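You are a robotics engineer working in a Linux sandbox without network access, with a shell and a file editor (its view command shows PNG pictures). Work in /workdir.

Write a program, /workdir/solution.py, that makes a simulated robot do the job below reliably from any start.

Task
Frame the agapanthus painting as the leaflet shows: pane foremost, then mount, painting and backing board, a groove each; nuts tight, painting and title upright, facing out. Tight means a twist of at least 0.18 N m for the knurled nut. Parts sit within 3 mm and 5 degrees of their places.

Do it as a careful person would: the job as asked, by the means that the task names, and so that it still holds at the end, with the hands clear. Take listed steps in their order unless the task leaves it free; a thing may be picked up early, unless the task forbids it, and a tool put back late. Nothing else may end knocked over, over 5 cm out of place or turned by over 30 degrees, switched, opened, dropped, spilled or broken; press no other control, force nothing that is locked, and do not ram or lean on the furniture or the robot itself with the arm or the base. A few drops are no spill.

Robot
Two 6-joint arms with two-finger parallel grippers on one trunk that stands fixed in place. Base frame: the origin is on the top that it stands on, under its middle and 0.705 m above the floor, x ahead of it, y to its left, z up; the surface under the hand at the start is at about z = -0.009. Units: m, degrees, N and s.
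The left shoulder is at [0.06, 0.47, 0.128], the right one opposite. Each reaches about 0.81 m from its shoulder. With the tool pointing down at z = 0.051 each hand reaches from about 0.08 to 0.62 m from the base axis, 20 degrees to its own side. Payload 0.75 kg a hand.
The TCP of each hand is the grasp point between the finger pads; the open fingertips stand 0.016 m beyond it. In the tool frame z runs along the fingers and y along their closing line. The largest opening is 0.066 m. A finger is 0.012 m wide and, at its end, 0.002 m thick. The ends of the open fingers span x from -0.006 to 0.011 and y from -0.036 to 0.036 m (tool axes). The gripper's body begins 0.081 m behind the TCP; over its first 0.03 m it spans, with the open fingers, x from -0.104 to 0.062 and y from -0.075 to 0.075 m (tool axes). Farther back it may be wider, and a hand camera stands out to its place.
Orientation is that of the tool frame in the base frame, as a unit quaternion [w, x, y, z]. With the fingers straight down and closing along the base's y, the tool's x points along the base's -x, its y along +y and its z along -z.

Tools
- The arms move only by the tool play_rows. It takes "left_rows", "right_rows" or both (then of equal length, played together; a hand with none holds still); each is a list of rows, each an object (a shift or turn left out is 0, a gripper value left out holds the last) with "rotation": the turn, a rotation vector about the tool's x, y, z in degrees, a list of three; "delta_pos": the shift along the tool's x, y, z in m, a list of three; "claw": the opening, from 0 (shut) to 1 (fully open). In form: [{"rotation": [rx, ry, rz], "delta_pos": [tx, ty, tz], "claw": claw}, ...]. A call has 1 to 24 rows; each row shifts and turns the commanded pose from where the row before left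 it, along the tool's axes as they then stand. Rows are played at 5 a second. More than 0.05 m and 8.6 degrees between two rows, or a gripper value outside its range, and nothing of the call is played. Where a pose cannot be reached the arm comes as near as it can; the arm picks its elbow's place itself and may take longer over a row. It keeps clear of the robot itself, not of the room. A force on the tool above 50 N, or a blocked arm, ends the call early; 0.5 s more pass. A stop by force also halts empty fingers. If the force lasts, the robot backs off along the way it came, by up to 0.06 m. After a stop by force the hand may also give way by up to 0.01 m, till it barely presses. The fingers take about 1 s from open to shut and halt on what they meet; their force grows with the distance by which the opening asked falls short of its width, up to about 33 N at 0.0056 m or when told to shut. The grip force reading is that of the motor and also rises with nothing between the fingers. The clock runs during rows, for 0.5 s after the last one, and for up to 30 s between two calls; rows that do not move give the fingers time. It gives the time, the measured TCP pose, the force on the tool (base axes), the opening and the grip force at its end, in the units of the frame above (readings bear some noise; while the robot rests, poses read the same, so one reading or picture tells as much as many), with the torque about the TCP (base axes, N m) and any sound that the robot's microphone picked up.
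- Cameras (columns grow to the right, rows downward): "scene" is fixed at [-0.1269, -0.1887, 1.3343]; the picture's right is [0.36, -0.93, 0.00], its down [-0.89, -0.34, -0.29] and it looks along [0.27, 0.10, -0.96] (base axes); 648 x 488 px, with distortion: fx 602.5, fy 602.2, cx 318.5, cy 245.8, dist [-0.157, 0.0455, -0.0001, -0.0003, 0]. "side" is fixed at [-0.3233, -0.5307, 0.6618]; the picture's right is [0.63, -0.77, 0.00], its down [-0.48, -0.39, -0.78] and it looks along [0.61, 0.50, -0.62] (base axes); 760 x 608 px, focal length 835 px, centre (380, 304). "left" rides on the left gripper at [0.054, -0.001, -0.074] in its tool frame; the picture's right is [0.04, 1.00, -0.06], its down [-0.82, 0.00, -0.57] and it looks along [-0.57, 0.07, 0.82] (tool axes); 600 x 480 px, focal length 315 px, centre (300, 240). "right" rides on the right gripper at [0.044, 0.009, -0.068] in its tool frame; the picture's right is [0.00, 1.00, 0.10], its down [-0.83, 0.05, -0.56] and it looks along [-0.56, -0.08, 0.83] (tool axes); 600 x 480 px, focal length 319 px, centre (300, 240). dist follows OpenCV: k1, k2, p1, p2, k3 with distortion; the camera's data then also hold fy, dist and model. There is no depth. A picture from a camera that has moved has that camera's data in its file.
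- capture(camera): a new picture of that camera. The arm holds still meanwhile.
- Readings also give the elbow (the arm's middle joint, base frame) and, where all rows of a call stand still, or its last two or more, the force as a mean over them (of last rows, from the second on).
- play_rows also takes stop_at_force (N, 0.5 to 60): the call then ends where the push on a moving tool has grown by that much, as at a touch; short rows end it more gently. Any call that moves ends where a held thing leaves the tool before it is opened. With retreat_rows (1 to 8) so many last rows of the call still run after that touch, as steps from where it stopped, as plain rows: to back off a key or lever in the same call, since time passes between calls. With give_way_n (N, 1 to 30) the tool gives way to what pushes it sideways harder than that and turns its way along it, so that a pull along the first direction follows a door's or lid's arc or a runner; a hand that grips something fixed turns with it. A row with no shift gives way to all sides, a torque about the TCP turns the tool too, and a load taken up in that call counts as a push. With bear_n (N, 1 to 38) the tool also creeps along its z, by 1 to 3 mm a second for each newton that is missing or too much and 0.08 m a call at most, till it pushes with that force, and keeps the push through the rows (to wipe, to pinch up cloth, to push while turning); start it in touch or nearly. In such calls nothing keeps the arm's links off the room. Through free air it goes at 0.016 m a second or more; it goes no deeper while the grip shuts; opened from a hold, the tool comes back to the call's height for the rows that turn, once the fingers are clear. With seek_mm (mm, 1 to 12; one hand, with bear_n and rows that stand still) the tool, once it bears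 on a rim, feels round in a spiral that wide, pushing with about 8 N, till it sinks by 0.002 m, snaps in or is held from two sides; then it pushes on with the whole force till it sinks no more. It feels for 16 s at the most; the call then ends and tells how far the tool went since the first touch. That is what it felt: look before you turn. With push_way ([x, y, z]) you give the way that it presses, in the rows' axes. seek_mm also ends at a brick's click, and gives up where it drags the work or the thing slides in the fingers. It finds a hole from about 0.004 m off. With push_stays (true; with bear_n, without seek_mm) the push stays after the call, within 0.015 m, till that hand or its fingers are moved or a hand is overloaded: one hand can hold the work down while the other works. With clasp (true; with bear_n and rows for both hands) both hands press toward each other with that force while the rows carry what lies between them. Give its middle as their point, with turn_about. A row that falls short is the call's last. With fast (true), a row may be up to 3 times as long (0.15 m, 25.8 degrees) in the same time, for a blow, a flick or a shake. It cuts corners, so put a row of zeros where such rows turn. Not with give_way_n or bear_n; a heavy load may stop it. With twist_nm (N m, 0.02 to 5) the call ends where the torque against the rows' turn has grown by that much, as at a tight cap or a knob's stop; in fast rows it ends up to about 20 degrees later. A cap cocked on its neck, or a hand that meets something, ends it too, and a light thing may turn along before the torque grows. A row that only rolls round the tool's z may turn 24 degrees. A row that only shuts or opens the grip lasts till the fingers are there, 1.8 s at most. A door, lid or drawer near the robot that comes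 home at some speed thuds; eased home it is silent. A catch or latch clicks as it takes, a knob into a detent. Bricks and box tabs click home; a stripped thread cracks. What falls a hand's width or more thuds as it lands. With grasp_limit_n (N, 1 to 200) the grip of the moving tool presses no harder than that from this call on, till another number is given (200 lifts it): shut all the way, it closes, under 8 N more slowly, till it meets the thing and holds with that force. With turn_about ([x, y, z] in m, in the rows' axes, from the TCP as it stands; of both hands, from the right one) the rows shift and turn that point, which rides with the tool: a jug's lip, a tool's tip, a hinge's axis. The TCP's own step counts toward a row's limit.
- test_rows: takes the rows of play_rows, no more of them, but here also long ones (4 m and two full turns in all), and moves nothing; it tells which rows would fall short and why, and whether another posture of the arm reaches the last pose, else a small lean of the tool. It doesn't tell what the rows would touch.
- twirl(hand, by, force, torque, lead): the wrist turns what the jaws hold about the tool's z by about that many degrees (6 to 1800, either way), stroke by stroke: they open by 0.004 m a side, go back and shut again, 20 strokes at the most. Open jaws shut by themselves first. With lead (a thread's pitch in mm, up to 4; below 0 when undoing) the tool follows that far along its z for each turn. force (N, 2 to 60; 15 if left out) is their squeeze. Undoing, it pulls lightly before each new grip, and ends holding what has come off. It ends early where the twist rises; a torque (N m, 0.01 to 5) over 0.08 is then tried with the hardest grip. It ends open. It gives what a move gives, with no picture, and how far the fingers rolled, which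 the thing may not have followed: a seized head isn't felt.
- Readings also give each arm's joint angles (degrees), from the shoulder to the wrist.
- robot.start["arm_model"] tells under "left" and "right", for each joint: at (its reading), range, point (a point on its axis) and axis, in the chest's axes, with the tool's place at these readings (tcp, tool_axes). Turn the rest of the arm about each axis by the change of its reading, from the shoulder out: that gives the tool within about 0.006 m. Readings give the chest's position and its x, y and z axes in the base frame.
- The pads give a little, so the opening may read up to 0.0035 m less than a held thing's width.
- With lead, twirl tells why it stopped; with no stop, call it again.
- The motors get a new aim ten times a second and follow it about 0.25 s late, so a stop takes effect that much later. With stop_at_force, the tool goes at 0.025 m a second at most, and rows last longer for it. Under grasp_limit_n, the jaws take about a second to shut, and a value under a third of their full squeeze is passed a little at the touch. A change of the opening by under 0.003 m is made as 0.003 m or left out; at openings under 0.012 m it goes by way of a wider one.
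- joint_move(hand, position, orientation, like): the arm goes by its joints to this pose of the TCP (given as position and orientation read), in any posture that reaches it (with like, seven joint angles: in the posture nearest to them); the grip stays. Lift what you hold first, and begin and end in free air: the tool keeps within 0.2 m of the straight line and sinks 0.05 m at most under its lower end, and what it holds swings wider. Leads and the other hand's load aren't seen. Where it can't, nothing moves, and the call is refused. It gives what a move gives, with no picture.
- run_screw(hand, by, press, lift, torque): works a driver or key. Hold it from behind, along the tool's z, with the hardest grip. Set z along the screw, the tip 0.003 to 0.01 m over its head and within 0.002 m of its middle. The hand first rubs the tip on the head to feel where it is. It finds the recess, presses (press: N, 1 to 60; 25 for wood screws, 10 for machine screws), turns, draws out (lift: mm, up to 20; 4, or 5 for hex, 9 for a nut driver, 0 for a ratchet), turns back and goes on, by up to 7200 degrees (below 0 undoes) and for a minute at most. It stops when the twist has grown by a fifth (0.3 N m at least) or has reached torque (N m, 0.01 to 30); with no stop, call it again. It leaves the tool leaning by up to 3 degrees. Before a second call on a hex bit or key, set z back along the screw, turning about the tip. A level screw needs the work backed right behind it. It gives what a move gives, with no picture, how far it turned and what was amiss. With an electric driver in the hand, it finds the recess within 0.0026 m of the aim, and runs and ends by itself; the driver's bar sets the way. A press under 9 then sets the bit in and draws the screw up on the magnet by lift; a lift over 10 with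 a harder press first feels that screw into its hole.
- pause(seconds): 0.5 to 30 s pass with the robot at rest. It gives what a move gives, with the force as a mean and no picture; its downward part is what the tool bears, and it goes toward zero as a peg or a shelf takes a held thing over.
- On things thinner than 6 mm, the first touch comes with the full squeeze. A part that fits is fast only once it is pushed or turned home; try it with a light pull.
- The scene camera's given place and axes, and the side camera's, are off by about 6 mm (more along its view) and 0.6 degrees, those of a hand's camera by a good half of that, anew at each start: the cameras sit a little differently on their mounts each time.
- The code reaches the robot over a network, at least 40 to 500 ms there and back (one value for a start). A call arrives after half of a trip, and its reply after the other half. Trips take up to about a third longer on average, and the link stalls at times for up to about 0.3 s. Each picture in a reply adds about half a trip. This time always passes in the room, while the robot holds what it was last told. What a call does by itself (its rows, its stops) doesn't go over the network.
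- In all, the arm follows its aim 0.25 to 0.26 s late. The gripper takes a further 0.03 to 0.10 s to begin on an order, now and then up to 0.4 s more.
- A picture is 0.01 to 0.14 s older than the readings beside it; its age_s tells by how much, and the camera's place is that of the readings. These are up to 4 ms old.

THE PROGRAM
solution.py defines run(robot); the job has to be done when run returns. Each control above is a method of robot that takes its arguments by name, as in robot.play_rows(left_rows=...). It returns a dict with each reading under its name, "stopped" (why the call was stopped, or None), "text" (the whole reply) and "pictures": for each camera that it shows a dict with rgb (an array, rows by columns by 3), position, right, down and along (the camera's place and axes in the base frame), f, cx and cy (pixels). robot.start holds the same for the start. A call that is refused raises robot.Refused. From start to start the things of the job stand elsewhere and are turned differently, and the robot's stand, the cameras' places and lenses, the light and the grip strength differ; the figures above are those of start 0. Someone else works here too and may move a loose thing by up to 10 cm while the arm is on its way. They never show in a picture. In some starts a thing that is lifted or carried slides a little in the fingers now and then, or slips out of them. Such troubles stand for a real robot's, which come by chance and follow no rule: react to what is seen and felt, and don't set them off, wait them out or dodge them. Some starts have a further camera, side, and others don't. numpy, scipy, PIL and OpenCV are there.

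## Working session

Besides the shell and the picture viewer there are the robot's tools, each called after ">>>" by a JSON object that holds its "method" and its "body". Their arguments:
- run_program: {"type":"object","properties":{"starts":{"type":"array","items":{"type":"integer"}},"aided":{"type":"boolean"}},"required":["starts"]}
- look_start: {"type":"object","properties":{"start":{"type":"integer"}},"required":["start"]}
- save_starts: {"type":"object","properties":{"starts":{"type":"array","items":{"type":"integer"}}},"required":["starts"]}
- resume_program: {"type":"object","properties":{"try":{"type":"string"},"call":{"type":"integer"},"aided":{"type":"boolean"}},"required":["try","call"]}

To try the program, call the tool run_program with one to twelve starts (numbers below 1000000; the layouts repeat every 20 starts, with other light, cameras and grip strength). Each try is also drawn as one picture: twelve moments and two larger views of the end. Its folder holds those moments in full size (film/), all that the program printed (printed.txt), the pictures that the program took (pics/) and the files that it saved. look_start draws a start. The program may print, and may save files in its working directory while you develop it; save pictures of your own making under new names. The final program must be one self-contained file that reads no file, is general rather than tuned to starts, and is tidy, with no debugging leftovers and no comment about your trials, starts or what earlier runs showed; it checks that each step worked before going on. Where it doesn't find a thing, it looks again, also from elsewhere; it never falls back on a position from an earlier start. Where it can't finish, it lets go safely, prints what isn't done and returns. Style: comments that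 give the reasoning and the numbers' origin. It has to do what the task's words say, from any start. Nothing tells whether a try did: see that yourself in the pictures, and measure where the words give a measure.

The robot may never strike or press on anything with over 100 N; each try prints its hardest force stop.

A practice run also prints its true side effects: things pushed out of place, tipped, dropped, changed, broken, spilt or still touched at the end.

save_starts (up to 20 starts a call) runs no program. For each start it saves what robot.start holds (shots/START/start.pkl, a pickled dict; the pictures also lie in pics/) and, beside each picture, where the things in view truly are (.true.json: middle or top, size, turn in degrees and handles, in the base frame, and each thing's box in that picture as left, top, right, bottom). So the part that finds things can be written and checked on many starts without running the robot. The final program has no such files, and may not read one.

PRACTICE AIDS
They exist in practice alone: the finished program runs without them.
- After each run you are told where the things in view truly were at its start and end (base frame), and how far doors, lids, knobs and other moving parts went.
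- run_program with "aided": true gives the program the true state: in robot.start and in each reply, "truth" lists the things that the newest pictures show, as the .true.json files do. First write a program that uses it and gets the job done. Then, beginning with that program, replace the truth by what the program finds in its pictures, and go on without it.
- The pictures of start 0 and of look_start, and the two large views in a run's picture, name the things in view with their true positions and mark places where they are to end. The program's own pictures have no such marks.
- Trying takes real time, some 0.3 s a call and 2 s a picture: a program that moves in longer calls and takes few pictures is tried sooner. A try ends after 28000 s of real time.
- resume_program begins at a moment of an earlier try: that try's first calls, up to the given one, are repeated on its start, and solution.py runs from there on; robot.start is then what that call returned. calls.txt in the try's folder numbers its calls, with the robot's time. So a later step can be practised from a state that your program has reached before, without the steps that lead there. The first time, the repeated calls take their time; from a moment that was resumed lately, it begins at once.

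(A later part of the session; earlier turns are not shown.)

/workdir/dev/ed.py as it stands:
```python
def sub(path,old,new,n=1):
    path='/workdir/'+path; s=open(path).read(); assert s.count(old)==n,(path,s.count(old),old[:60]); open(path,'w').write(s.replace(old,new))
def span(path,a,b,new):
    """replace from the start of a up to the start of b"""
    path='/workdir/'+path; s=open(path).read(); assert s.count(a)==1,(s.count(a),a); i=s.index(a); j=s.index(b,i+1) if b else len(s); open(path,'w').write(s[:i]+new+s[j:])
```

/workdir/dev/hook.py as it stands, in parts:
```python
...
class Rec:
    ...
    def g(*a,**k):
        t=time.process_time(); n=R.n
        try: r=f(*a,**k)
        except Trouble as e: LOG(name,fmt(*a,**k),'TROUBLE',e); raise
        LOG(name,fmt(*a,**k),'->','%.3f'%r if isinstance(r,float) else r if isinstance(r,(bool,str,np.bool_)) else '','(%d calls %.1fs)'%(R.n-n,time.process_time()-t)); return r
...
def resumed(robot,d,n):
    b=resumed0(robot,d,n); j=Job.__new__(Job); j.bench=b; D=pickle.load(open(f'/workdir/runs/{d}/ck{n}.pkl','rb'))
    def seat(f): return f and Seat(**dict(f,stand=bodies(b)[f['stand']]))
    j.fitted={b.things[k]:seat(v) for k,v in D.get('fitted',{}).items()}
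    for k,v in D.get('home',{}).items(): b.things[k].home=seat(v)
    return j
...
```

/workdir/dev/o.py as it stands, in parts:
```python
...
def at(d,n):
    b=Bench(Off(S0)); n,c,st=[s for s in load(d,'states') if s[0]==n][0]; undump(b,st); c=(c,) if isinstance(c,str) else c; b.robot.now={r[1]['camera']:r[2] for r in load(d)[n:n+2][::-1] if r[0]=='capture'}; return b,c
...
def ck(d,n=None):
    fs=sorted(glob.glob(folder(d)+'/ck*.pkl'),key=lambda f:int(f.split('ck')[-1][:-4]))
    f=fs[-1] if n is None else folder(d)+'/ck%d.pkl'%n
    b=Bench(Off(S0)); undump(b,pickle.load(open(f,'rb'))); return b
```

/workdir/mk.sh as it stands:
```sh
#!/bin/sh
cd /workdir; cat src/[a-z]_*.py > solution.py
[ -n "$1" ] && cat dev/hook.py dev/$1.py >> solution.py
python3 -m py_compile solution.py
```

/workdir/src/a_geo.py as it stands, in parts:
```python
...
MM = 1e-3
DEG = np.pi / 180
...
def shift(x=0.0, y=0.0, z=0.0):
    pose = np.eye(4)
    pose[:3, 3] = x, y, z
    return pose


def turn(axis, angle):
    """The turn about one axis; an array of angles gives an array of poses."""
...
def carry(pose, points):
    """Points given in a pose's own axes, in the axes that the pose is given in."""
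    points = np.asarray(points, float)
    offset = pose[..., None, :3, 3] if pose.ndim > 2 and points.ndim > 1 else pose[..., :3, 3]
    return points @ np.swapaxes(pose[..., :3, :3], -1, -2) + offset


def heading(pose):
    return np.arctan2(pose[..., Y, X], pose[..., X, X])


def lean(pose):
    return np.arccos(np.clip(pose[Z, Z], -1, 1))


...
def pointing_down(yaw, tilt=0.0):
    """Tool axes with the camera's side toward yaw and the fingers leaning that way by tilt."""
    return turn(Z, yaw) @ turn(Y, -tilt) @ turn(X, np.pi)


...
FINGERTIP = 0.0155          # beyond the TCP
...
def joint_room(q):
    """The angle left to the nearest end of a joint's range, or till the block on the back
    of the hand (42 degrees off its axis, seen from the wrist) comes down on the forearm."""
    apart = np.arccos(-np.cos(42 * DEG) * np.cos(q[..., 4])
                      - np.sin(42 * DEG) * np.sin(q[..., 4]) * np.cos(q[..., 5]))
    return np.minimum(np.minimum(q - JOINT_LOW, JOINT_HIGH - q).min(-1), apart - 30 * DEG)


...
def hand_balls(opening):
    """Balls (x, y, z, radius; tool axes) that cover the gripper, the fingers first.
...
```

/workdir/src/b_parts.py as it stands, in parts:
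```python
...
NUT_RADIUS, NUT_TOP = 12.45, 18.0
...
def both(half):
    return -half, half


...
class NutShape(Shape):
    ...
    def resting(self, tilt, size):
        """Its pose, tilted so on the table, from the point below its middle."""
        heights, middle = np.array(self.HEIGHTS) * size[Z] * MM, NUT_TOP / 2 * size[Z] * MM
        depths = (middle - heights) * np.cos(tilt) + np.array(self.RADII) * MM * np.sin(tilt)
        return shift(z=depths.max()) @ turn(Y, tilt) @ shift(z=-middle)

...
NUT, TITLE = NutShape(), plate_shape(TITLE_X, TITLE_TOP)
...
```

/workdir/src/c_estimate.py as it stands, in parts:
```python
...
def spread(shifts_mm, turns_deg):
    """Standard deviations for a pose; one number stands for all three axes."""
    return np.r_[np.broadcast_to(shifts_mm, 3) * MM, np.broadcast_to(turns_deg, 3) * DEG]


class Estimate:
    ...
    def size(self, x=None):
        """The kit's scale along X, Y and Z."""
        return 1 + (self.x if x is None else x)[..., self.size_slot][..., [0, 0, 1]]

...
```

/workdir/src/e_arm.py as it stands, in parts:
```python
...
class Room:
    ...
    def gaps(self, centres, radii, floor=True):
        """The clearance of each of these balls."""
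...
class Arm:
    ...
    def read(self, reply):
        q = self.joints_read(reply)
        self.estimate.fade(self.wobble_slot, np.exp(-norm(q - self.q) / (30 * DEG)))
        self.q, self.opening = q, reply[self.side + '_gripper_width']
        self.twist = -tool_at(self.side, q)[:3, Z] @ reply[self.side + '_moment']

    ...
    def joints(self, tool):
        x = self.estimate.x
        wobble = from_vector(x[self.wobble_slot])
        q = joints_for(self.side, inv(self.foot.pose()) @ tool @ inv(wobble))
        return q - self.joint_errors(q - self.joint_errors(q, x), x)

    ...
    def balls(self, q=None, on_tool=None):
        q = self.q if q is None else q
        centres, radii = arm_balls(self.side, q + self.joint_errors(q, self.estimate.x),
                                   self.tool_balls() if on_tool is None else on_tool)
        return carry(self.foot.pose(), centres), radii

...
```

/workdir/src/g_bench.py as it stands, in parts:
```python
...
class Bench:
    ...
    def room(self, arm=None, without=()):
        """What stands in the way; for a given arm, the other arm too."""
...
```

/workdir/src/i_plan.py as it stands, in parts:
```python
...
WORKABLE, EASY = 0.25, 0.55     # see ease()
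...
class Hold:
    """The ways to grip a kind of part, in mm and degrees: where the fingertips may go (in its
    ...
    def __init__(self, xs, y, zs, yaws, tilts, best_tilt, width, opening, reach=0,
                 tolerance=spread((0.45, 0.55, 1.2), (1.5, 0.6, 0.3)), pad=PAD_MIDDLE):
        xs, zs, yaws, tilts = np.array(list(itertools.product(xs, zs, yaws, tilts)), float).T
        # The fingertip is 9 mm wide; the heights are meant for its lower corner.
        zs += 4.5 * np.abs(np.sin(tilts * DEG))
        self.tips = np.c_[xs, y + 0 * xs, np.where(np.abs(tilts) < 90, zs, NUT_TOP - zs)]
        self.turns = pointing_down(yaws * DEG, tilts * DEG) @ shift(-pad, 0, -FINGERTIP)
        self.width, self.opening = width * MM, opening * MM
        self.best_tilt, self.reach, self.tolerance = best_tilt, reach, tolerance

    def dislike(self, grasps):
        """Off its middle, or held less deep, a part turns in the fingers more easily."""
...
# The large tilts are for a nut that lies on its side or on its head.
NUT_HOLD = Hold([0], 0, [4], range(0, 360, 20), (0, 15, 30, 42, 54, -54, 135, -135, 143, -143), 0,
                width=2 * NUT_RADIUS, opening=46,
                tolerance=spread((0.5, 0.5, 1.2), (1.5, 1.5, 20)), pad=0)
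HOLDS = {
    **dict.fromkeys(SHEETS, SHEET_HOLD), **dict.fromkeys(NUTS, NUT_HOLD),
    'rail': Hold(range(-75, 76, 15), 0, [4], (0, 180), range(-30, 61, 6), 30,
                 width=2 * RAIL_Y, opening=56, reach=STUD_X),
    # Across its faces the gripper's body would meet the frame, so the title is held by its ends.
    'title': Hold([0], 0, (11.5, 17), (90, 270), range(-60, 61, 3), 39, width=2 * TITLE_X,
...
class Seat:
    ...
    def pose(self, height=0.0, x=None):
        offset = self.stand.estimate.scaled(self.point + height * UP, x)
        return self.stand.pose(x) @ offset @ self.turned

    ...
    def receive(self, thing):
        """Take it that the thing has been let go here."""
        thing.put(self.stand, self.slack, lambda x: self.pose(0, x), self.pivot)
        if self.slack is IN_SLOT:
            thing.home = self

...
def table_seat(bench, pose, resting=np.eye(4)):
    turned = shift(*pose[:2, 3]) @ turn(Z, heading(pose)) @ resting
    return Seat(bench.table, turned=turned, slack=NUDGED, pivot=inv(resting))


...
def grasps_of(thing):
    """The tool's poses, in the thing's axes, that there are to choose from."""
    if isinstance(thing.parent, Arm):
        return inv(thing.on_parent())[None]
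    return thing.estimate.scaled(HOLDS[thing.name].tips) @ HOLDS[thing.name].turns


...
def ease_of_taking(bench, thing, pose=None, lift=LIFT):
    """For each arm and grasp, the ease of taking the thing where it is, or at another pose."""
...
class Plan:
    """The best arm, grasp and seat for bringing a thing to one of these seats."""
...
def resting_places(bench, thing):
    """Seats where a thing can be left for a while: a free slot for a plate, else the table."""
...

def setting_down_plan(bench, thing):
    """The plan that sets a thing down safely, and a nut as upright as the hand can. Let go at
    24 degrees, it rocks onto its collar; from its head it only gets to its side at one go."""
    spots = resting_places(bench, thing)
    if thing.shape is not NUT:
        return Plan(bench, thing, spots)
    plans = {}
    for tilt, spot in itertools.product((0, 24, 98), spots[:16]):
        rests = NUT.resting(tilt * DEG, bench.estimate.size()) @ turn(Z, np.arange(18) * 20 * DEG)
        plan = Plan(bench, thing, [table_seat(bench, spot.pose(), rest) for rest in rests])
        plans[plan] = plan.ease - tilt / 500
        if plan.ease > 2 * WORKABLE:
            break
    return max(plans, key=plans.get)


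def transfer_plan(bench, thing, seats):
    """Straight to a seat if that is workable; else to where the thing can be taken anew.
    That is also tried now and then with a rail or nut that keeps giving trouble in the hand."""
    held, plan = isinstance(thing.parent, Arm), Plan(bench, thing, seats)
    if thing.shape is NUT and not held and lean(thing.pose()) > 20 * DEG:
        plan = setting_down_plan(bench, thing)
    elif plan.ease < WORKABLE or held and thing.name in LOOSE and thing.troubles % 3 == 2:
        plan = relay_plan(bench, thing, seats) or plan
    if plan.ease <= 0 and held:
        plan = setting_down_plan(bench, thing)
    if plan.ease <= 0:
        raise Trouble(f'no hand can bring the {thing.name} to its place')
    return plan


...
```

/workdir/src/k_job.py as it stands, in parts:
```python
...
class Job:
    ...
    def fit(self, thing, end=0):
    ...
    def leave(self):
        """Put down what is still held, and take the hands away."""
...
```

```bash
cd /workdir && cat src/g_bench.py src/h_survey.py
```

```text
# ---------------------------------------------------------------------------------- bench

# The robot's own stand, as (middle, half size): the mast's foot, the mast, and under each arm
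# a plate and a turret, the latter with the 35 mm by which the robot itself keeps off it.
FIXTURES = [((0, 0, 0.04), (0.056, 0.056, 0.065)), ((-0.1, 0, 0.4), (0.125, 0.03, 0.3))]
FIXTURES += [((0, y, 0), (0.16, 0.11, 0.012)) for y in both(0.47)]
FIXTURES += [((0, y, 0.06), (0.15, 0.09, 0.08)) for y in both(0.47)]
# The arms stay over the table: beyond its far edge and its ends stand a wall and furniture.
FIXTURES += [((0.95, 0, 0.5), (0.2, 1, 0.5)), ((0.3, 0.93, 0.3), (1, 0.2, 0.3)),
             ((0.3, -0.93, 0.3), (1, 0.2, 0.3))]
NUDGED = spread((5, 5, 0.05), (0.02, 0.02, 3))      # a loose thing that may have been touched
IN_SLOT = spread((1.5, 0.8, 0.3), (3, 0.1, 0.4))    # a plate leans in its slot either way
SLID = spread((4, 0.3, 6), (0.3, 4, 0.3))           # along the pads, in the tool's axes
STOCK = {'left rack': [('pane', -RACK_SLOT_Y), ('painting', RACK_SLOT_Y)],
         'right rack': [('mount', -RACK_SLOT_Y), ('backing board', RACK_SLOT_Y)],
         'holder': [('title', 0)]}


class Bench:
    """The robot, its cameras and all that is known of the things before it."""

    def __init__(self, robot):
        self.robot, self.estimate = robot, Estimate()
        self.table = Body(self.estimate, None, shift(z=-0.005), spread((0, 0, 6), 0))
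        self.things = {name: Thing(self.estimate, name) for name in SHAPES}
        self.frame = self.things['frame']
        self.arms = {side: Arm(self, side) for side in SIDE}
        self.cameras = {side: arm.camera for side, arm in self.arms.items()}
        self.cameras['scene'] = Body(self.estimate, None,
                                     camera_pose(robot.start['pictures']['scene']),
                                     spread((5, 5, 12), 0.5))
        self.leaflet = None     # the pose of its lower edge

    def call(self, control, **arguments):
        try:
            reply = getattr(self.robot, control)(**arguments)
        except self.robot.Refused as refusal:
            raise Trouble(f'{control} was refused: {refusal}') from refusal
        for arm in self.arms.values():
            arm.read(reply)
        return reply

    def other(self, arm):
        return next(other for other in self.arms.values() if other is not arm)

    def riders(self, body):
        return [thing for thing in self.things.values() if thing.parent is body]

    def known(self):
        def placed(body):
            return placed(body.parent) if isinstance(body, Thing) else body is not None

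        return [thing for thing in self.things.values() if placed(thing)]

    def leaflet_boxes(self, margin=0.0):
        """It is 0.39 to 0.47 m wide and up to 0.29 m high, and leans back some 20 degrees."""
        if self.leaflet is None:
            return []
        middle = self.leaflet @ turn(X, -17 * DEG) @ shift(0, 0.1, 0.1)
        return [(middle, (0.2 + margin, 0.1 + margin / 7, 0.21))]

    def boxes(self, without=()):
        """(pose, half size) for all known things."""
        boxes = []
        for thing in self.known():
            if thing not in without:
                pose = thing.pose()
                boxes += [(pose @ shift(*(low + high) / 2), (high - low) / 2)
                          for low, high in thing.shape.boxes * self.estimate.size()]
        return boxes

    def level(self, point):
        """The height of the rack or the frame's base under a point, or 0 for the bare table."""
        for stand in map(self.things.get, ('frame',) + RACKS):
            if stand.parent and within(*carry(inv(stand.stretched()), point)[:2],
                                       *stand.shape.high[:2]):
                return stand.shape.boxes[0, 1, Z] * self.estimate.size()[Z]
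        return 0.0

    def room(self, arm=None, without=()):
        """What stands in the way; for a given arm, the other arm too."""
        boxes = [(shift(*middle), half) for middle, half in FIXTURES]
        boxes += self.leaflet_boxes(0.045) + self.boxes([*without, arm and arm.load()])
        if not all(self.things[name].parent for name in ('frame',) + RACKS):
            boxes.append((shift(0.35, 0, 0), (0.3, 0.36, 0.175)))   # a tall thing may be anywhere
        if self.leaflet is None:
            far = max([0.38] + [thing.middle()[X] for thing in self.known()]) + 0.08
            boxes.append((shift(far) @ turn(Y, 17 * DEG) @ shift(0.1, 0, 0.1), (0.1, 0.6, 0.21)))
        return Room(boxes, [self.other(arm).balls()] if arm else [], self.table.pose()[Z, 3])

    # Going places.

    def park(self, arm):
        """Draw the arm in beside the work, out of the scene camera's and the other arm's way."""
        q = np.array([25 * SIDE[arm.side], -32, 105, 0, 95, 0]) * DEG
        if np.abs(arm.q - q).max() > 4 * DEG:
            arm.travel(q)

    def go(self, arm, q, opening=None):
        """Travel to a posture; the other arm makes way if it has to."""
        other = self.other(arm)
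        if arm.gap(q, Room([], [other.balls()], -1)) < TRAVEL_GAP or arm.route(q) is None:
            self.park(other)
        arm.travel(q, opening)

    def viewpoints(self, arm, target, distances, room):
        """Clear postures in which the hand's camera has target above its fingers, and the
        camera's pose in each."""
        random, count = np.random.default_rng(0), 6000
        tools = (pointing_down(random.uniform(-180, 180, count) * DEG,
                               random.uniform(-50, 95, count) * DEG)
                 @ turn(X, random.normal(0, 20 * DEG, count)))
        ahead = np.geomspace(*distances, count)[:, None, None] * [0, -0.2, 0.98]
        tools[:, :3, 3] = target - carry(tools @ arm.camera.on_parent(), ahead)[:, 0]
        postures = arm.joints(tools)
        postures = postures[joint_room(postures) > 3 * DEG]
        postures = postures[arm.gap(postures, room) > TRAVEL_GAP + 3 * arm.doubt()]
        return postures, arm.pose_at(postures) @ arm.camera.on_parent()

    def go_to_any(self, arm, postures, costs):
        """Travel to the cheapest of these postures that can be got to; gives its index or None."""
        for index in np.argsort(costs)[:15:3]:
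            if np.isfinite(costs[index]) and arm.route(postures[index]) is not None:
                arm.travel(postures[index], None if arm.load() else MAX_OPENING)
                return index
        return None

    # Looking.

    def picture(self, camera):
        data = self.robot.capture(camera=camera)['pictures'][camera]
        balls = [arm.balls(on_tool=hand_balls(arm.opening)) for arm in self.arms.values()]
        return Picture(data, self.cameras[camera], [np.concatenate(part) for part in zip(*balls)])

    def look(self, *cameras):
        """Take pictures and fit all known things to them."""
        look, known = Look(self.estimate, [self.picture(name) for name in cameras]), self.known()
        look.align([thing for thing in known
                    if not thing.shape.clear and not isinstance(thing.parent, Arm)], known)
        for thing in sorted(known, key=lambda thing: (
                thing.parent is not self.table, thing.shape.clear,
                -sum(marks.count for marks in look.marks([thing], ())))):
            # It takes both hands' cameras to tell how far a thing has slid in the fingers.
            watched = isinstance(thing.parent, Arm) and len(cameras) > 1
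            look.follow(thing, known, [thing.slack] + watched * [SLID, 2 * SLID])
        return look

    def cross_check(self):
        """From above, heights hardly show, so an early misfit can leave the estimate sure of a
        wrong one. A look from two sides, with the past nearly forgotten, tells the kit's height
        to 0.5 %; if that differs by twice as much, the estimate goes on from there."""
        before, height = self.estimate.snapshot(), self.estimate.size()[Z]
        self.estimate.forget(0.01)
        seen = self.look(*SIDE).confirms(self.frame, 0.7)
        if not seen or abs(self.estimate.size()[Z] - height) < 0.01:
            self.estimate.restore(before)

    def stand_at(self, thing, picture, pose):
        """Put a thing on the table where a top view of this picture has it."""
        thing.put(self.table, NUDGED, lambda x: self.table.pose(x) @ inv(self.table.pose()) @ pose)
        thing.loosen(spread((40, 40, 0), (0, 0, 5)))
        ends = np.array([[thing.shape.low[X], 0, 0.016], [thing.shape.high[X], 0, 0.016]])
        seen = carry(picture.view(thing), ends)

        def moved(x):
            pixels = picture.project(carry(picture.view(thing, x), ends)) - picture.project(seen)
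            return pixels.reshape(x.shape[:-1] + (4,))

        doubt = 4 * MM + 0.05 * thing.shape.high[X]
        self.estimate.constrain(moved, np.full(4, doubt * picture.focal[X] / seen[:, Z].mean()))
        # A stand comes with its plates; which sheet is which is told later, from nearby.
        for name, y in STOCK.get(thing.name, ()):
            stand_seat(thing, y).receive(self.things[name])

    def slot_darkness(self, picture, y):
        """How much darker than its banks the frame's base is where the title's slot would be."""
        points = np.stack(np.meshgrid(np.linspace(-22, 22, 12), y + np.array([-7, -1, 0, 1, 7]),
                                      BASE_TOP), -1)[:, :, 0] * MM
        colours, seen = picture.colours(carry(self.frame.stretched(), points))
        eye = inv(picture.view(self.frame))[:3, 3]
        if seen.mean() < 0.8 or ray_hits(eye, points[2], self.frame.shape.boxes).any():
            return 0.15         # halfway between a plain base and a slot
        grey = np.median(colours.mean(2), axis=1) + 1
        return 1 - grey[1:4].min() / grey[[0, 4]].min()

    def find_in(self, thing, look, seats):
        """Put a thing in the one of these seats where most of its edges show, and tell whether
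        that is enough. Between sheets, a wrong seat finds half of them by chance."""
        if len(seats) > 1:
            before = self.estimate.snapshot()

            def attempt(seat):
                self.estimate.restore(before)
                seat.receive(thing)
                return look.fits[thing] if look.fit(thing, self.known()) else 0

            attempt(max(seats, key=attempt))
        return look.confirms(thing)

    def find_near(self, thing, look):
        """Search for a large thing within some 10 cm of where it was."""
        before, base = self.estimate.snapshot(), thing.base
        for angle in (0, 20 * DEG, -20 * DEG):
            thing.base = base @ turn(Z, angle)
            thing.loosen(spread((45, 45, 0), (0, 0, 10)))
            if look.fit(thing, self.known(), 0.7):
                thing.put(self.table, NUDGED)
                return True
            self.estimate.restore(before)
        thing.base = base
        return False

    def find(self, thing, look):
        """Search a whole picture for a thing that stands on the table."""
        picture = look.picture
        riders = self.riders(thing)
        was, thing.parent = heading(thing.pose()), None
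        candidates, room = TopView(self, picture).candidates(thing), Room(self.boxes(), [], -1)
        if thing.shape is NUT and thing.troubles:   # it may have fallen onto a rack or the base
            candidates += [shift(z=self.level(pose[:3, 3])) @ pose
                           for pose in TopView(self, picture, 36 * MM).candidates(thing)
                           if self.level(pose[:3, 3])]
        before = self.estimate.snapshot()

        def attempt(pose):
            self.estimate.restore(before)
            self.stand_at(thing, picture, pose)
            look.fit(thing, self.known())
            stands_free = room.gaps(thing.middle() + 3 * MM * UP, 0.8 * thing.shape.high[Y]) > 0
            return stands_free * (look.fits[thing] or 0)

        qualities = []
        for pose in candidates:
            qualities.append(attempt(pose))
            if qualities[-1] > 0.8:
                break
        # A nut's small outline is matched by chance more easily.
        if max(qualities, default=0) < (0.72 if thing.shape is NUT else GOOD_FIT):
            self.estimate.restore(before)
            thing.parent = None
            return False
        pose = candidates[np.argmax(qualities)]
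        attempt(pose)
        # The title's slot tells the frame's front. Once parts are in it, they may hide the slot.
        if thing is self.frame and (
                abs(wrap(heading(pose) - was)) > np.pi / 2 if riders else
                self.slot_darkness(picture, -TITLE_Y) > self.slot_darkness(picture, TITLE_Y)):
            attempt(pose @ turn(Z, np.pi))
        thing.loosen(NUDGED / 2)
        return True


# --------------------------------------------------------------------------------- survey

class Watch:
    """An arm that looks at some points, each time from where that tells most that is new."""

    def __init__(self, arm, points, distances=(0.13, 0.38), keep_clear=(), face=None):
        self.arm, self.points, self.distances = arm, np.array(points), distances
        self.face = face                        # the normal of a plate, not to be seen edge on
        self.keep_clear = list(keep_clear)      # balls: where the other arm is going to be
        self.information = np.tile(np.eye(3) / (2 * MM) ** 2, (len(self.points), 1, 1))

    def move(self):
        """Go to the next viewpoint; tells whether there was one."""
        arm, room = self.arm, self.arm.bench.room(self.arm)
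        solids = arm.bench.boxes([arm.bench.other(arm).load()]) + arm.bench.leaflet_boxes()
        scene = Room(solids, list(room.balls), room.floor)
        room.balls += self.keep_clear
        postures, cameras = arm.bench.viewpoints(arm, self.points.mean(0), self.distances, room)
        if not len(postures):
            return False
        nearest = norm(cameras[:, :3, 3] - self.points[0], axis=1).argsort()[:500]
        postures, cameras = postures[nearest], cameras[nearest]
        seen = carry(inv(cameras), self.points)
        right, down = seen[..., X] / seen[..., Z], seen[..., Y] / seen[..., Z]
        # The picture is free above the fingers, and between them.
        shown = (np.abs(right) < 0.8) & (np.abs(down + 0.15) < 0.45) & (seen[..., Z] > 0.06)
        shown &= (down < -0.15) | (np.abs(right) < 0.22)
        shown &= ~np.array([scene.hides(camera[:3, 3], self.points) for camera in cameras])
        rays = self.points - cameras[:, None, :3, 3]
        lengths = norm(rays, axis=2)[..., None, None]
        if self.face is not None:
            shown &= np.abs(rays @ self.face) > 0.35 * norm(rays, axis=2)
        # Before the leaflet's print, edges are easily mistaken.
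        leaflet = Room(arm.bench.leaflet_boxes(), [], -1)
        worth = shown * np.where([leaflet.hides(eye, eye + 9 * (self.points - eye))
                                  for eye in cameras[:, :3, 3]], 0.4, 1)
        across = np.eye(3) - rays[..., None] * rays[..., None, :] / lengths ** 2
        totals = self.information + worth[..., None, None] * across / (lengths / 500) ** 2
        costs = np.sqrt(np.einsum('nkii,i->nk', inv(totals), [1, 1, 0.1])).mean(1) / MM
        costs += 0.04 * norm(postures - arm.q, axis=1)
        index = arm.bench.go_to_any(arm, postures, np.where(shown.any(1), costs, np.inf))
        if index is not None:
            self.information = totals[index]
        return index is not None

    def looks(self, count):
        """Looks from so many viewpoints, as far as there are any."""
        for _ in range(count):
            if not self.move():
                return
            yield self.arm.bench.look(self.arm.side)


def look_from(arm, way, point, distances):
    """A look at a point, as nearly as may be from that way; None if out of reach."""
    postures, cameras = arm.bench.viewpoints(arm, point, distances, arm.bench.room(arm))
    ways = cameras[:, :3, 3] - point
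    costs = norm(ways / norm(ways, axis=1, keepdims=True) - np.divide(way, norm(way)), axis=1)
    if arm.bench.go_to_any(arm, postures, costs + 0.02 * norm(postures - arm.q, axis=1)) is None:
        return None
    return arm.bench.look(arm.side)


def search(bench, things):
    """Find things on the table: by the scene camera, else by going over it with the hands'."""
    for arm in bench.arms.values():
        bench.park(arm)
    look = bench.look('scene')
    if bench.leaflet is None:
        bench.leaflet = TopView(bench, look.picture, 0).leaflet()
    missing = [thing for thing in things if not bench.find(thing, look)]
    for y, x, arm in itertools.product((0.25, 0.07), (0.33, 0.15, 0.48), bench.arms.values()):
        if missing and not arm.load():
            look = look_from(arm, UP, np.array([x, y * SIDE[arm.side], 0]), (0.28, 0.42))
            missing = [thing for thing in missing if not (look and bench.find(thing, look))]
            bench.park(arm)
    if missing:
        raise Trouble('not to be seen: ' + ', '.join(thing.name for thing in missing))


def plainness(picture, nut):
    """From 1 where the middle of a nut's top faces the camera and shows plain, to -1 where it
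    shows a pattern. The top's fine contrast is under 3 %, the knurls' or the hole's over 8 %."""
    view = picture.view(nut)
    points = [edge[0] for radius in np.arange(1.5, 6) for edge in ring(0, 0, NUT_TOP, radius, 16)]
    rows, columns, _ = picture.lookup(picture.project(carry(view, np.multiply(points, MM))))
    logs = np.log(picture.rgb[..., :2].sum(2) + 20.0)
    detail = cv2.GaussianBlur(logs, (0, 0), 0.9) - cv2.GaussianBlur(logs, (0, 0), 2.2)
    facing = ramp(-view[:3, Z] @ view[:3, 3] / norm(view[:3, 3]), 0.3, 0.8)
    return facing * (1 - 2 * ramp(np.abs(detail[rows, columns]).mean(), 0.02, 0.075))


def nearest_arm(bench, thing):
    """The arm nearest to a thing, with the other one out of its way."""
    arm = min(bench.arms.values(), key=lambda arm: norm(shoulder(arm.side) - thing.middle()))
    bench.park(bench.other(arm))
    return arm


def tell_how_nut_lies(bench, nut):
    """A nut on the table mostly stands, but may lean on its collar's edge or lie on its side or
    its head. From nearby its outline tells its axis, and its plain top which way round it is."""
    lies = np.array([(0, 0), (180, 0), *itertools.product((51, 90), range(0, 360, 30))]) * DEG
    scores, seen = 0.1 * (lies[:, 0] == 0), []
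    watch = Watch(nearest_arm(bench, nut), [nut.middle() + 0.018 * UP], (0.11, 0.18))
    for look in watch.looks(3):
        before, middle = bench.estimate.snapshot(), nut.middle()

        def attempt(tilt, yaw):
            bench.estimate.restore(before)
            resting = shift(z=bench.level(middle)) @ NUT.resting(tilt, bench.estimate.size())
            table_seat(bench, shift(*middle) @ turn(Z, yaw), resting).receive(nut)
            nut.loosen(spread(0, (0, 0, 12)))
            fits = look.fit(nut, bench.known())
            return look.fits[nut] + 0.3 * plainness(look.picture, nut) if fits else 0.4

        scores += [attempt(*lie) for lie in lies]
        attempt(*lies[scores.argmax()])
        seen.append(look.confirms(nut))
    if seen and not any(seen):
        nut.parent = None
        raise Trouble(f'what looked like the {nut.name} from afar does not from nearby')


def recover(bench, thing, seats):
    """Find a lost part: it may have dropped into its seat or back into its stand, or lie about."""
    for seat in filter(None, (thing.home, seats[0])):
        seat.receive(thing)
        top, face = thing.at(0, 0, thing.shape.high[Z] / MM + 2)[:3, 3], thing.pose()[:3, Y]
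        seen = [bench.find_in(thing, look, seat.and_neighbours()) and look.confirms(thing, 0.7)
                for look in Watch(nearest_arm(bench, thing), [top], face=face).looks(2)]
        if seen and all(seen):
            return
        thing.parent = None
    if thing.name not in LOOSE:
        raise Trouble(f'the {thing.name} is neither in its stand nor in the frame')
    search(bench, [thing])
    if thing.shape is NUT:
        tell_how_nut_lies(bench, thing)


# How the sheets look against the table, as logarithms: blue over red, red over green (doubled)
# and brightness (a third, as it changes with the shade). The pane is nearly the table itself.
SHEET_LOOKS = {'mount': (0.8, -0.7, -0.33), 'backing board': (-0.33, 0.36, -0.2),
               'painting': (0.1, -0.06, 0.09), 'pane': (0.05, -0.14, -0.1)}


def face_colours(picture, plate, half_x, zs):
    """Logarithms of red, green and blue over a part of a plate's face, less the table's."""
    points = np.stack(np.meshgrid(np.linspace(-half_x, half_x, 60), 0, np.linspace(*zs, 15)), -1)
    colours, seen = picture.colours(carry(plate.stretched(), points.reshape(-1, 3) * MM))
    table = np.median(picture.rgb[np.isinf(picture.robot_depth)], axis=0)
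    return np.log((colours[seen] + 8) / (table + 8)).T


def tell_sheets_apart(bench):
    """Seen from over a rack's middle, neither of its sheets hides the other."""
    slots, looks = [], []
    for arm, name in zip(bench.arms.values(), RACKS):
        rack = bench.things[name]
        look = look_from(arm, UP, rack.middle(), (0.25, 0.32))
        for sheet, y in STOCK[name]:
            colours = look and face_colours(look.picture, bench.things[sheet], 72, (91, 102))
            if colours is None or not colours.size:
                raise Trouble(f'the sheets in the {name} cannot be seen')
            red, green, blue = colours
            slots.append(stand_seat(rack, y))
            looks.append(np.median([blue - red, 2 * (red - green), colours.mean(0) / 3], axis=1))
    order = min(itertools.permutations(SHEETS),
                key=lambda names: norm(np.subtract([SHEET_LOOKS[name] for name in names], looks)))
    for name, slot in zip(order, slots):
        slot.receive(bench.things[name])


def survey(bench):
    """Find all things, tell the sheets apart and learn the errors of both arms."""
    things = bench.things
    search(bench, [things[name] for name in ('frame',) + RACKS + ('holder', 'rail') + NUTS])
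    tell_sheets_apart(bench)
    for arm, rack in zip(bench.arms.values(), RACKS):
        bench.park(bench.other(arm))
        points = [things[rack].at(0, 0, RACK_TOP + 5), bench.frame.at(0, 0, POST_TOP)]
        list(Watch(arm, [point[:3, 3] for point in points], (0.22, 0.34)).looks(3))
```

```bash
cd /workdir && python3 - <<'EOF'
exec(open('dev/ed.py').read())
sub('src/i_plan.py',"""        self.turns = pointing_down(yaws * DEG, tilts * DEG) @ shift(-pad, 0, -FINGERTIP)
""","""        self.turns = pointing_down(yaws * DEG, tilts * DEG) @ shift(-pad, 0, -FINGERTIP)
        # Fingers that come across a part's axis have to reach some way past it.
        across = np.abs(self.turns[:, Z, Z]) < 0.2
        self.turns[across] = self.turns[across] @ shift(z=4 * MM)
""")
sub('src/i_plan.py',"""NUT_HOLD = Hold([0], 0, [4], range(0, 360, 20), (0, 15, 30, 42, 54, -54, 135, -135, 143, -143), 0,
                width=2 * NUT_RADIUS, opening=46,
                tolerance=spread((0.5, 0.5, 1.2), (1.5, 1.5, 20)), pad=0)""",
"""NUT_TILTS = (0, 15, 30, 42) + both(54) + both(95) + both(135) + both(143)
NUT_HOLD = Hold([0], 0, [4], range(0, 360, 20), NUT_TILTS, 0, width=2 * NUT_RADIUS, opening=46,
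                tolerance=spread((0.5, 0.5, 1.2), (1.5, 1.5, 20)), pad=0)""")
span('src/i_plan.py','def setting_down_plan','def transfer_plan','''def setting_down_plan(bench, thing):
    """The plan that sets a thing down safely, and a nut as upright as the hand can. Let go at
    24 degrees, it rocks onto its collar. From its head, or out of a corner, it only gets to its
    side at one go, and is then laid so that it can be taken from the head's end next."""
    spots = resting_places(bench, thing)
    if thing.shape is not NUT:
        return Plan(bench, thing, spots)
    plans, by_head = {}, grasps_of(thing)[:, Z, Z] < -0.5
    for tilt, spot in itertools.product((0, 24, 98), spots[:16]):
        rests = NUT.resting(tilt * DEG, bench.estimate.size()) @ turn(Z, np.arange(18) * 20 * DEG)
        plan = Plan(bench, thing, [table_seat(bench, spot.pose(), rest) for rest in rests])
        least = plan.ease
        if tilt > 90 and by_head.any():
            least = min(least, ease_of_taking(bench, thing, plan.seat.pose())[:, by_head].max())
        plans[plan] = min(least, 2 * WORKABLE) - tilt / 400
        if least > 2 * WORKABLE:
            break
    return max(plans, key=plans.get)


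''')
EOF
cat > dev/t167.py <<'EOF'
exec(open('/workdir/dev/o.py').read())
b=ck('043_start167')
nut=b.things['first nut']
for i in range(3):
    t=time.time(); p=setting_down_plan(b,nut); print('ease %.2f lean %.0f'%(p.ease, lean(p.seat.pose())/DEG), p.arm.side,'grasp z',p.grasp[Z,Z].round(2), p.seat.pose()[:3,3], '%.1fs'%(time.time()-t))
    p.seat.receive(nut)
    if lean(nut.pose())<30*DEG: break
EOF
OMP_NUM_THREADS=1 python3 dev/t167.py; ls runs/043_start167 | grep ck | sort -V | tail -8; grep -n "=====\|TROUBLE" runs/043_start167/log.txt | tail -22 | cut -c1-150
```

```text
ease -0.02 lean 0 left grasp z -0.87 [ 0.48 -0.03 -0.01] 14.6s
ck630.pkl
ck645.pkl
ck696.pkl
ck710.pkl
ck740.pkl
ck741.pkl
ck767.pkl
ck768.pkl
194:334   612 ===== backing board
196:334   612 ===== rail
226:376   695 ===== rail
228:376   695 ===== second nut
257:433   804 ===== second nut
312:630  1153 ===== first nut
322:645  1184 take w 0.0 TROUBLE the left arm was stopped while lifting: stopped in row 9 (left hand): the held thing left the tool; the commanded pos
323:645  1184 !!!!! TROUBLE the left arm was stopped while lifting: stopped in row 9 (left hand): the held thing left the tool; the commanded pose is 
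324:645  1184 ===== first nut
347:696  1306 ===== first nut
357:710  1342 take w 0.0 TROUBLE the left arm was stopped while lifting: stopped in row 7 (left hand): the held thing left the tool; the commanded pos
358:710  1342 !!!!! TROUBLE the left arm was stopped while lifting: stopped in row 7 (left hand): the held thing left the tool; the commanded pose is 
359:710  1342 ===== first nut
377:740  1416 !!!!! TROUBLE no hand can bring the first nut to its place
378:740  1416 ===== first nut
380:741  1416 !!!!! TROUBLE no hand can bring the first nut to its place
381:741  1416 ===== first nut
398:767  1537 !!!!! TROUBLE no hand can bring the first nut to its place
399:767  1537 ===== first nut
401:768  1537 !!!!! TROUBLE no hand can bring the first nut to its place
402:768  1537 ===== first nut
404:769  1537 !!!!! TROUBLE no hand can bring the first nut to its place
```

```bash
cd /workdir && cat > dev/t167b.py <<'EOF'
exec(open('/workdir/dev/o.py').read())
b=ck('043_start167')
nut=b.things['first nut']
print(ease_of_taking(b,nut).reshape(2,18,-1).max(1))
by_head=grasps_of(nut)[:, Z, Z] < -0.5
for spot in resting_places(b,nut)[:16]:
    rests = NUT.resting(98 * DEG, b.estimate.size()) @ turn(Z, np.arange(18) * 20 * DEG)
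    plan = Plan(b, nut, [table_seat(b, spot.pose(), rest) for rest in rests])
    print(spot.pose()[:2,3], round(heading(spot.pose())/DEG), '%.2f %.2f'%(plan.ease, ease_of_taking(b, nut, plan.seat.pose())[:, by_head].max()), plan.grasp[Z,Z].round(2))
EOF
OMP_NUM_THREADS=1 python3 dev/t167b.py; grep -n "def hand_balls" -A32 src/*.py | cut -c1-140
```

```text
[[-0.79 -0.16 -0.02 -0.03 -0.5  -0.5  -0.03 -0.03 -0.41 -0.38 -1.08 -0.67]
 [-6.75 -4.6  -2.7  -1.8  -0.6  -0.6  -0.02 -0.02 -3.23 -3.23 -4.25 -4.25]]
[0.09 0.23] 149 -0.16 1.00 -0.87
[0.47 0.23] -179 -0.31 0.42 -0.97
[ 0.44 -0.34] 83 -0.60 1.00 -0.59
[0.15 0.26] 15 -0.35 1.00 -0.97
[0.13 0.12] 53 -0.21 0.35 -0.87
[0.49 0.13] 54 -0.31 -0.05 -0.97
[0.38 0.02] -68 -0.38 1.00 0.71
[ 0.45 -0.2 ] 44 -0.11 -0.88 0.09
[0.12 0.24] 103 -0.31 -0.11 -0.97
[0.18 0.27] -159 -0.16 1.00 -0.87
[0.16 0.32] -49 -0.31 0.47 -0.97
[0.12 0.09] 154 -0.16 0.35 -0.87
[ 0.48 -0.03] 93 -0.16 1.00 -0.97
[ 0.47 -0.28] 82 -0.60 1.00 -0.59
[0.47 0.34] -175 -0.21 0.42 -0.87
[ 0.43 -0.01] -96 -0.38 0.63 0.71
src/a_geo.py:167:def hand_balls(opening):
src/a_geo.py-168-    """Balls (x, y, z, radius; tool axes) that cover the gripper, the fingers first.
src/a_geo.py-169-
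src/a_geo.py-170-    The fingers are wedges that widen from the tip; their outline is measured in the hand
src/a_geo.py-171-    cameras' pictures, the body's is from the robot's description (all in mm).
src/a_geo.py-172-    """
src/a_geo.py-173-    finger = [(-1, 1, 12, 3.5), (6, 1, 12, 3.5), (-2.5, 2.5, 4, 4.5), (7, 2.5, 4, 4.5),
src/a_geo.py-174-              (-4, 4.5, -6, 6), (7.5, 4.5, -6, 6), (-6, 7, -18, 8), (8, 7, -18, 8),
src/a_geo.py-175-              (-11, 10, -33, 11), (9, 10, -33, 11), (-19, 11, -52, 15), (11, 11, -52, 15)]
src/a_geo.py-176-    fingers = [(x, sign * (opening / 2 / MM + y), z, radius)
src/a_geo.py-177-               for x, y, z, radius in finger for sign in (1, -1)]
src/a_geo.py-178-    slide = [(0, y, -88, 28) for y in (-52, -26, 0, 26, 52)]
src/a_geo.py-179-    body = [(50, 0, -78, 20), (38, 0, -105, 26), (-83, 0, -108, 34), (-45, 0, -115, 30),
src/a_geo.py-180-            (0, 0, -120, 40), (0, 0, -160, 40), (0, 0, -200, 42)]
src/a_geo.py-181-    return np.array(fingers + slide + body) * MM
src/a_geo.py-182-
src/a_geo.py-183-
src/a_geo.py-184-TIP_BALLS = 16              # so many of them cover the fingers' ends
src/a_geo.py-185-UPPER_BALLS = np.array([(0, 0, 0.17, 0.045), (0, 0, 0.23, 0.045), (0.005, 0, 0.29, 0.05)])
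src/a_geo.py-186-FORE_BALLS = np.array([(0, 0, z, radius) for z, radius in
src/a_geo.py-187-                       ((0, 0.055), (0.06, 0.042), (0.12, 0.04), (0.18, 0.045), (0.24, 0.045))])
src/a_geo.py-188-
src/a_geo.py-189-
src/a_geo.py-190-def arm_balls(side, q, on_tool):
src/a_geo.py-191-    """Centres (..., n, 3) and radii (n) of the balls on the tool and those that cover the arm."""
src/a_geo.py-192-    groups = list(zip(links(side, q), (UPPER_BALLS, FORE_BALLS, on_tool)))[::-1]
src/a_geo.py-193-    return (np.concatenate([carry(pose, balls[:, :3]) for pose, balls in groups], -2),
src/a_geo.py-194-            np.concatenate([balls[:, 3] for _, balls in groups]))
```

```bash
cd /workdir && cat > dev/t167c.py <<'EOF'
exec(open('/workdir/dev/o.py').read())
b=ck('043_start167')
nut=b.things['first nut']; arm=b.arms['left']; room=b.room(without=[nut])
print((nut.pose()[:3,3]-b.table.pose()[:3,3])/MM, carry(inv(b.things['left rack'].pose()),nut.pose()[:3,3])/MM,carry(inv(b.things['left rack'].pose()),nut.at(0,0,18)[:3,3])/MM, b.estimate.size())
G=grasps_of(nut).reshape(18,-1,4,4)
for k in (6,7):
  for i in range(18):
    T=nut.pose()@G[i,k]
    if T[Z,Z]<-0.7:
        q=arm.joints(T); g=room.gaps(*arm.balls(q,hand_balls(HOLDS[nut.name].opening)))
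        print(k,i,T[:3,Z].round(2),'room',(joint_room(q)/DEG).round(1),(g[:16]/MM).round(1),(g[16:].min()/MM).round(1))
EOF
OMP_NUM_THREADS=1 python3 dev/t167c.py
```

```text
[426.46 202.66  12.2 ] [47.32 75.   12.15] [43.   59.93 12.17] [0.97 0.97 0.87]
6 7 [ 0.12  0.64 -0.76] room 22.9 [-7.  12.8 -7.5 18.3 -4.5 16.  -3.4 21.6 -6.  21.9  1.4 26.5 -7.7 29.9 -0.  33.5] 3.0
6 8 [ 0.02  0.35 -0.94] room 24.1 [-2.2 10.6 -0.5 15.9 -4.5 12.3  4.1 19.6 -3.5 18.2  2.6 24.5  5.  27.   6.4 32.1] 15.7
6 9 [-0.08  0.03 -1.  ] room 8.7 [-2.6  8.3  4.1  7.7 -1.6  9.6  4.6 14.6  6.9 12.8  9.3 21.5 17.1 20.4 18.  27.9] 29.5
6 10 [-0.19 -0.3  -0.94] room -5.3 [-0.3  0.1  4.8 -0.5  6.6  6.2  9.8  5.4 15.3  9.2 17.4 12.6 25.5 12.5 27.1 20.9] 19.1
6 11 [-0.28 -0.58 -0.76] room 16.6 [ 7.  -7.   9.8 -7.5 13.1 -2.8 16.  -3.4 20.7  2.1 23.4  1.4 29.6  7.8 32.4  6.9] 7.8
7 0 [-0.08  0.03 -1.  ] room 37.7 [ 8.1 -0.7  5.8 -3.5 14.2  0.6  5.5 -1.3 18.6  7.8 10.8  7.3 26.7 17.5 19.7 17.3] 29.3
7 1 [-0.19 -0.3  -0.94] room 39.1 [-0.1  0.7  0.5 -0.1  5.8  7.6  5.3  7.  12.8 16.2  5.9 15.6 21.1 26.6 11.1 25.7] 19.9
7 2 [-0.28 -0.58 -0.76] room 35.9 [-7.2  7.5 -6.7  7.1 -3.1 14.2 -2.5 13.2  1.6 22.2  2.4 20.7  7.  31.7  7.  29.5] 9.4
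7 16 [ 0.12  0.64 -0.76] room 22.9 [14.3 -7.2  9.6 -6.7 18.7 -3.1 14.3 -4.5 24.8 -1.  21.2 -6.  32.7 -1.9 29.7 -8. ] 3.3
7 17 [ 0.02  0.35 -0.94] room 31.9 [12.5 -0.2  6.1 -3.5 16.  -0.2  9.6 -4.5 22.2 -0.6 17.  -3.2 31.1  5.6 26.7  5.2] 15.6
```

```bash
cd /workdir && cat >> dev/t167c.py <<'EOF'
print()
for d in (0,2,4):
    T=nut.pose()@G[0,7]@shift(z=(d-4)*MM); q=arm.joints(T); c,r=arm.balls(q,hand_balls(HOLDS[nut.name].opening)); g=room.gaps(c,r)
    print(d,(g[:8]/MM).round(1), carry(inv(b.things['left rack'].pose()),c[:4]).ravel()/MM)
EOF
OMP_NUM_THREADS=1 python3 dev/t167c.py | tail -3; grep -n "class Room" -A36 src/a_geo.py | cut -c1-130
```

```text
0 [12.1 -0.3  6.2 -3.5 15.5  3.5  7.7  2.7] [22.32 74.9  15.53 68.46 61.68 15.58 20.4  68.2  16.15 66.54 54.97 16.2 ]
2 [10.1 -0.5  6.  -3.5 14.7  1.9  6.5  0.7] [22.27 74.73 13.54 68.41 61.51 13.59 20.35 68.03 14.15 66.49 54.8  14.21]
4 [ 8.1 -0.7  5.8 -3.5 14.2  0.6  5.5 -1.3] [22.22 74.56 11.54 68.37 61.34 11.6  20.3  67.86 12.16 66.45 54.63 12.22]
```

```bash
cd /workdir && python3 - <<'EOF'
exec(open('dev/ed.py').read())
sub('src/i_plan.py',"have to reach some way past it.","have to reach a little past it.")
sub('src/i_plan.py',"@ shift(z=4 * MM)","@ shift(z=2 * MM)")
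EOF
OMP_NUM_THREADS=1 python3 dev/t167.py; ls dev/t_*.py | tr '\n' ' '; cat dev/t_res*.py 2>/dev/null | head -30; sed -n 735,745p runs/043_start167/calls.txt
```

```text
ease 0.44 lean 98 left grasp z 0.09 [0.09 0.22 0.01] 15.4s
ease 1.00 lean 24 left grasp z -0.59 [ 0.09  0.22 -0.  ] 5.7s
dev/t_all.py dev/t_drag.py dev/t_drop.py dev/t_job.py dev/t_leaf.py dev/t_nut.py dev/t_park.py dev/t_rest.py dev/t_slow.py dev/t_survey.py dev/t_x.py 
def run(robot):
    j=resumed(robot,'016_start34',255); b=j.bench; b.stand_in(b.things['title'],b.things['holder'],0,HOLDER_FLOOR)
    try:
        for nut,end in j.nuts_and_studs(): j.fit(nut,end)
        j.fit(b.things['title']); j.leave()
    except Exception: print(traceback.format_exc()[-600:])
735 1406.3 s play_rows
736 1406.5 s capture
737 1409.1 s joint_move
738 1414.7 s play_rows
739 1416.2 s play_rows
740 1416.5 s capture
741 1446.8 s capture
742 1477.1 s capture
743 1479.0 s joint_move
744 1484.6 s play_rows
745 1486.7 s play_rows
```

```bash
cd /workdir && cat > dev/t_x.py <<'EOF'
def run(robot):
    j=resumed(robot,'043_start167',740); b=j.bench
    try:
        end=-int(np.sign(j.fitted[b.things['second nut']].point[0]))
        j.fit(b.things['first nut'],end); j.fit(b.things['title'])
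    except Exception: print(traceback.format_exc()[-600:])
    j.leave()
EOF
./mk.sh t_x; awk 'length>100' src/*.py
```

```text
(no output)
```

>>> {"method": "resume_program", "body": {"try": "043_start167", "call": 740, "aided": true}}

```text
start 167: the program ran to its end; ended at 2680 s after 473 calls; force stops 0; side effects: none; picture: runs/044_start167/film.png
truly, at the start (base frame, m): standing frame middle [0.367, 0.034, 0.062], turned 66.0 degrees; acrylic pane middle [0.308, 0.255, 0.042], turned -92.0 degrees; blue window mount middle [0.297, -0.178, 0.042], turned -92.0 degrees; agapanthus painting middle [0.4, 0.252, 0.042], turned -92.0 degrees; backing board middle [0.382, -0.18, 0.042], turned -92.0 degrees; top rail middle [0.202, 0.088, -0.001], turned 56.0 degrees; title plate middle [0.232, -0.176, 0.006], turned -92.0 degrees; knurled nut middle [0.43, 0.164, -0.001], turned -18.0 degrees; knurled nut middle [0.212, -0.117, -0.001], turned -2.0 degrees; framing leaflet middle [0.641, 0.039, 0.114], turned -90.0 degrees
truly, at the end (base frame, m): standing frame middle [0.236, 0.043, 0.062], turned 74.0 degrees; acrylic pane middle [0.243, 0.041, 0.065], turned 74.0 degrees; blue window mount middle [0.237, 0.042, 0.065], turned 74.0 degrees; agapanthus painting middle [0.23, 0.044, 0.065], turned 74.0 degrees; backing board middle [0.224, 0.047, 0.065], turned 74.0 degrees; top rail middle [0.233, 0.044, 0.115], turned -106.0 degrees; title plate middle [0.232, -0.176, 0.006], turned -92.0 degrees; knurled nut middle [0.419, 0.196, 0.003], turned -111.0 degrees; knurled nut middle [0.255, 0.121, 0.131], turned -76.0 degrees
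first nut: the left arm was stopped while lifting: stopped in row 3 (left hand): the held thing left the tool; the commanded pose is now the measured one
first nut: not to be seen: first nut
first nut: not to be seen: first nut
first nut: not to be seen: first nut
first nut: not to be seen: first nut
first nut: not to be seen: first nut
Traceback (most recent call last):
  File "solution.py", line 2659, in run
    j.fit(b.things['first nut'],end); j.fit(b.things['title'])
    ~~~~~^^^^^^^^^^^^^^^^^^^^^^^^^^^
  File "solution.py", line 2479, in fit
    raise Trouble(f'the {thing.name} could not be fitted')
<run_path>.Trouble: the first nut could not be fitted
```

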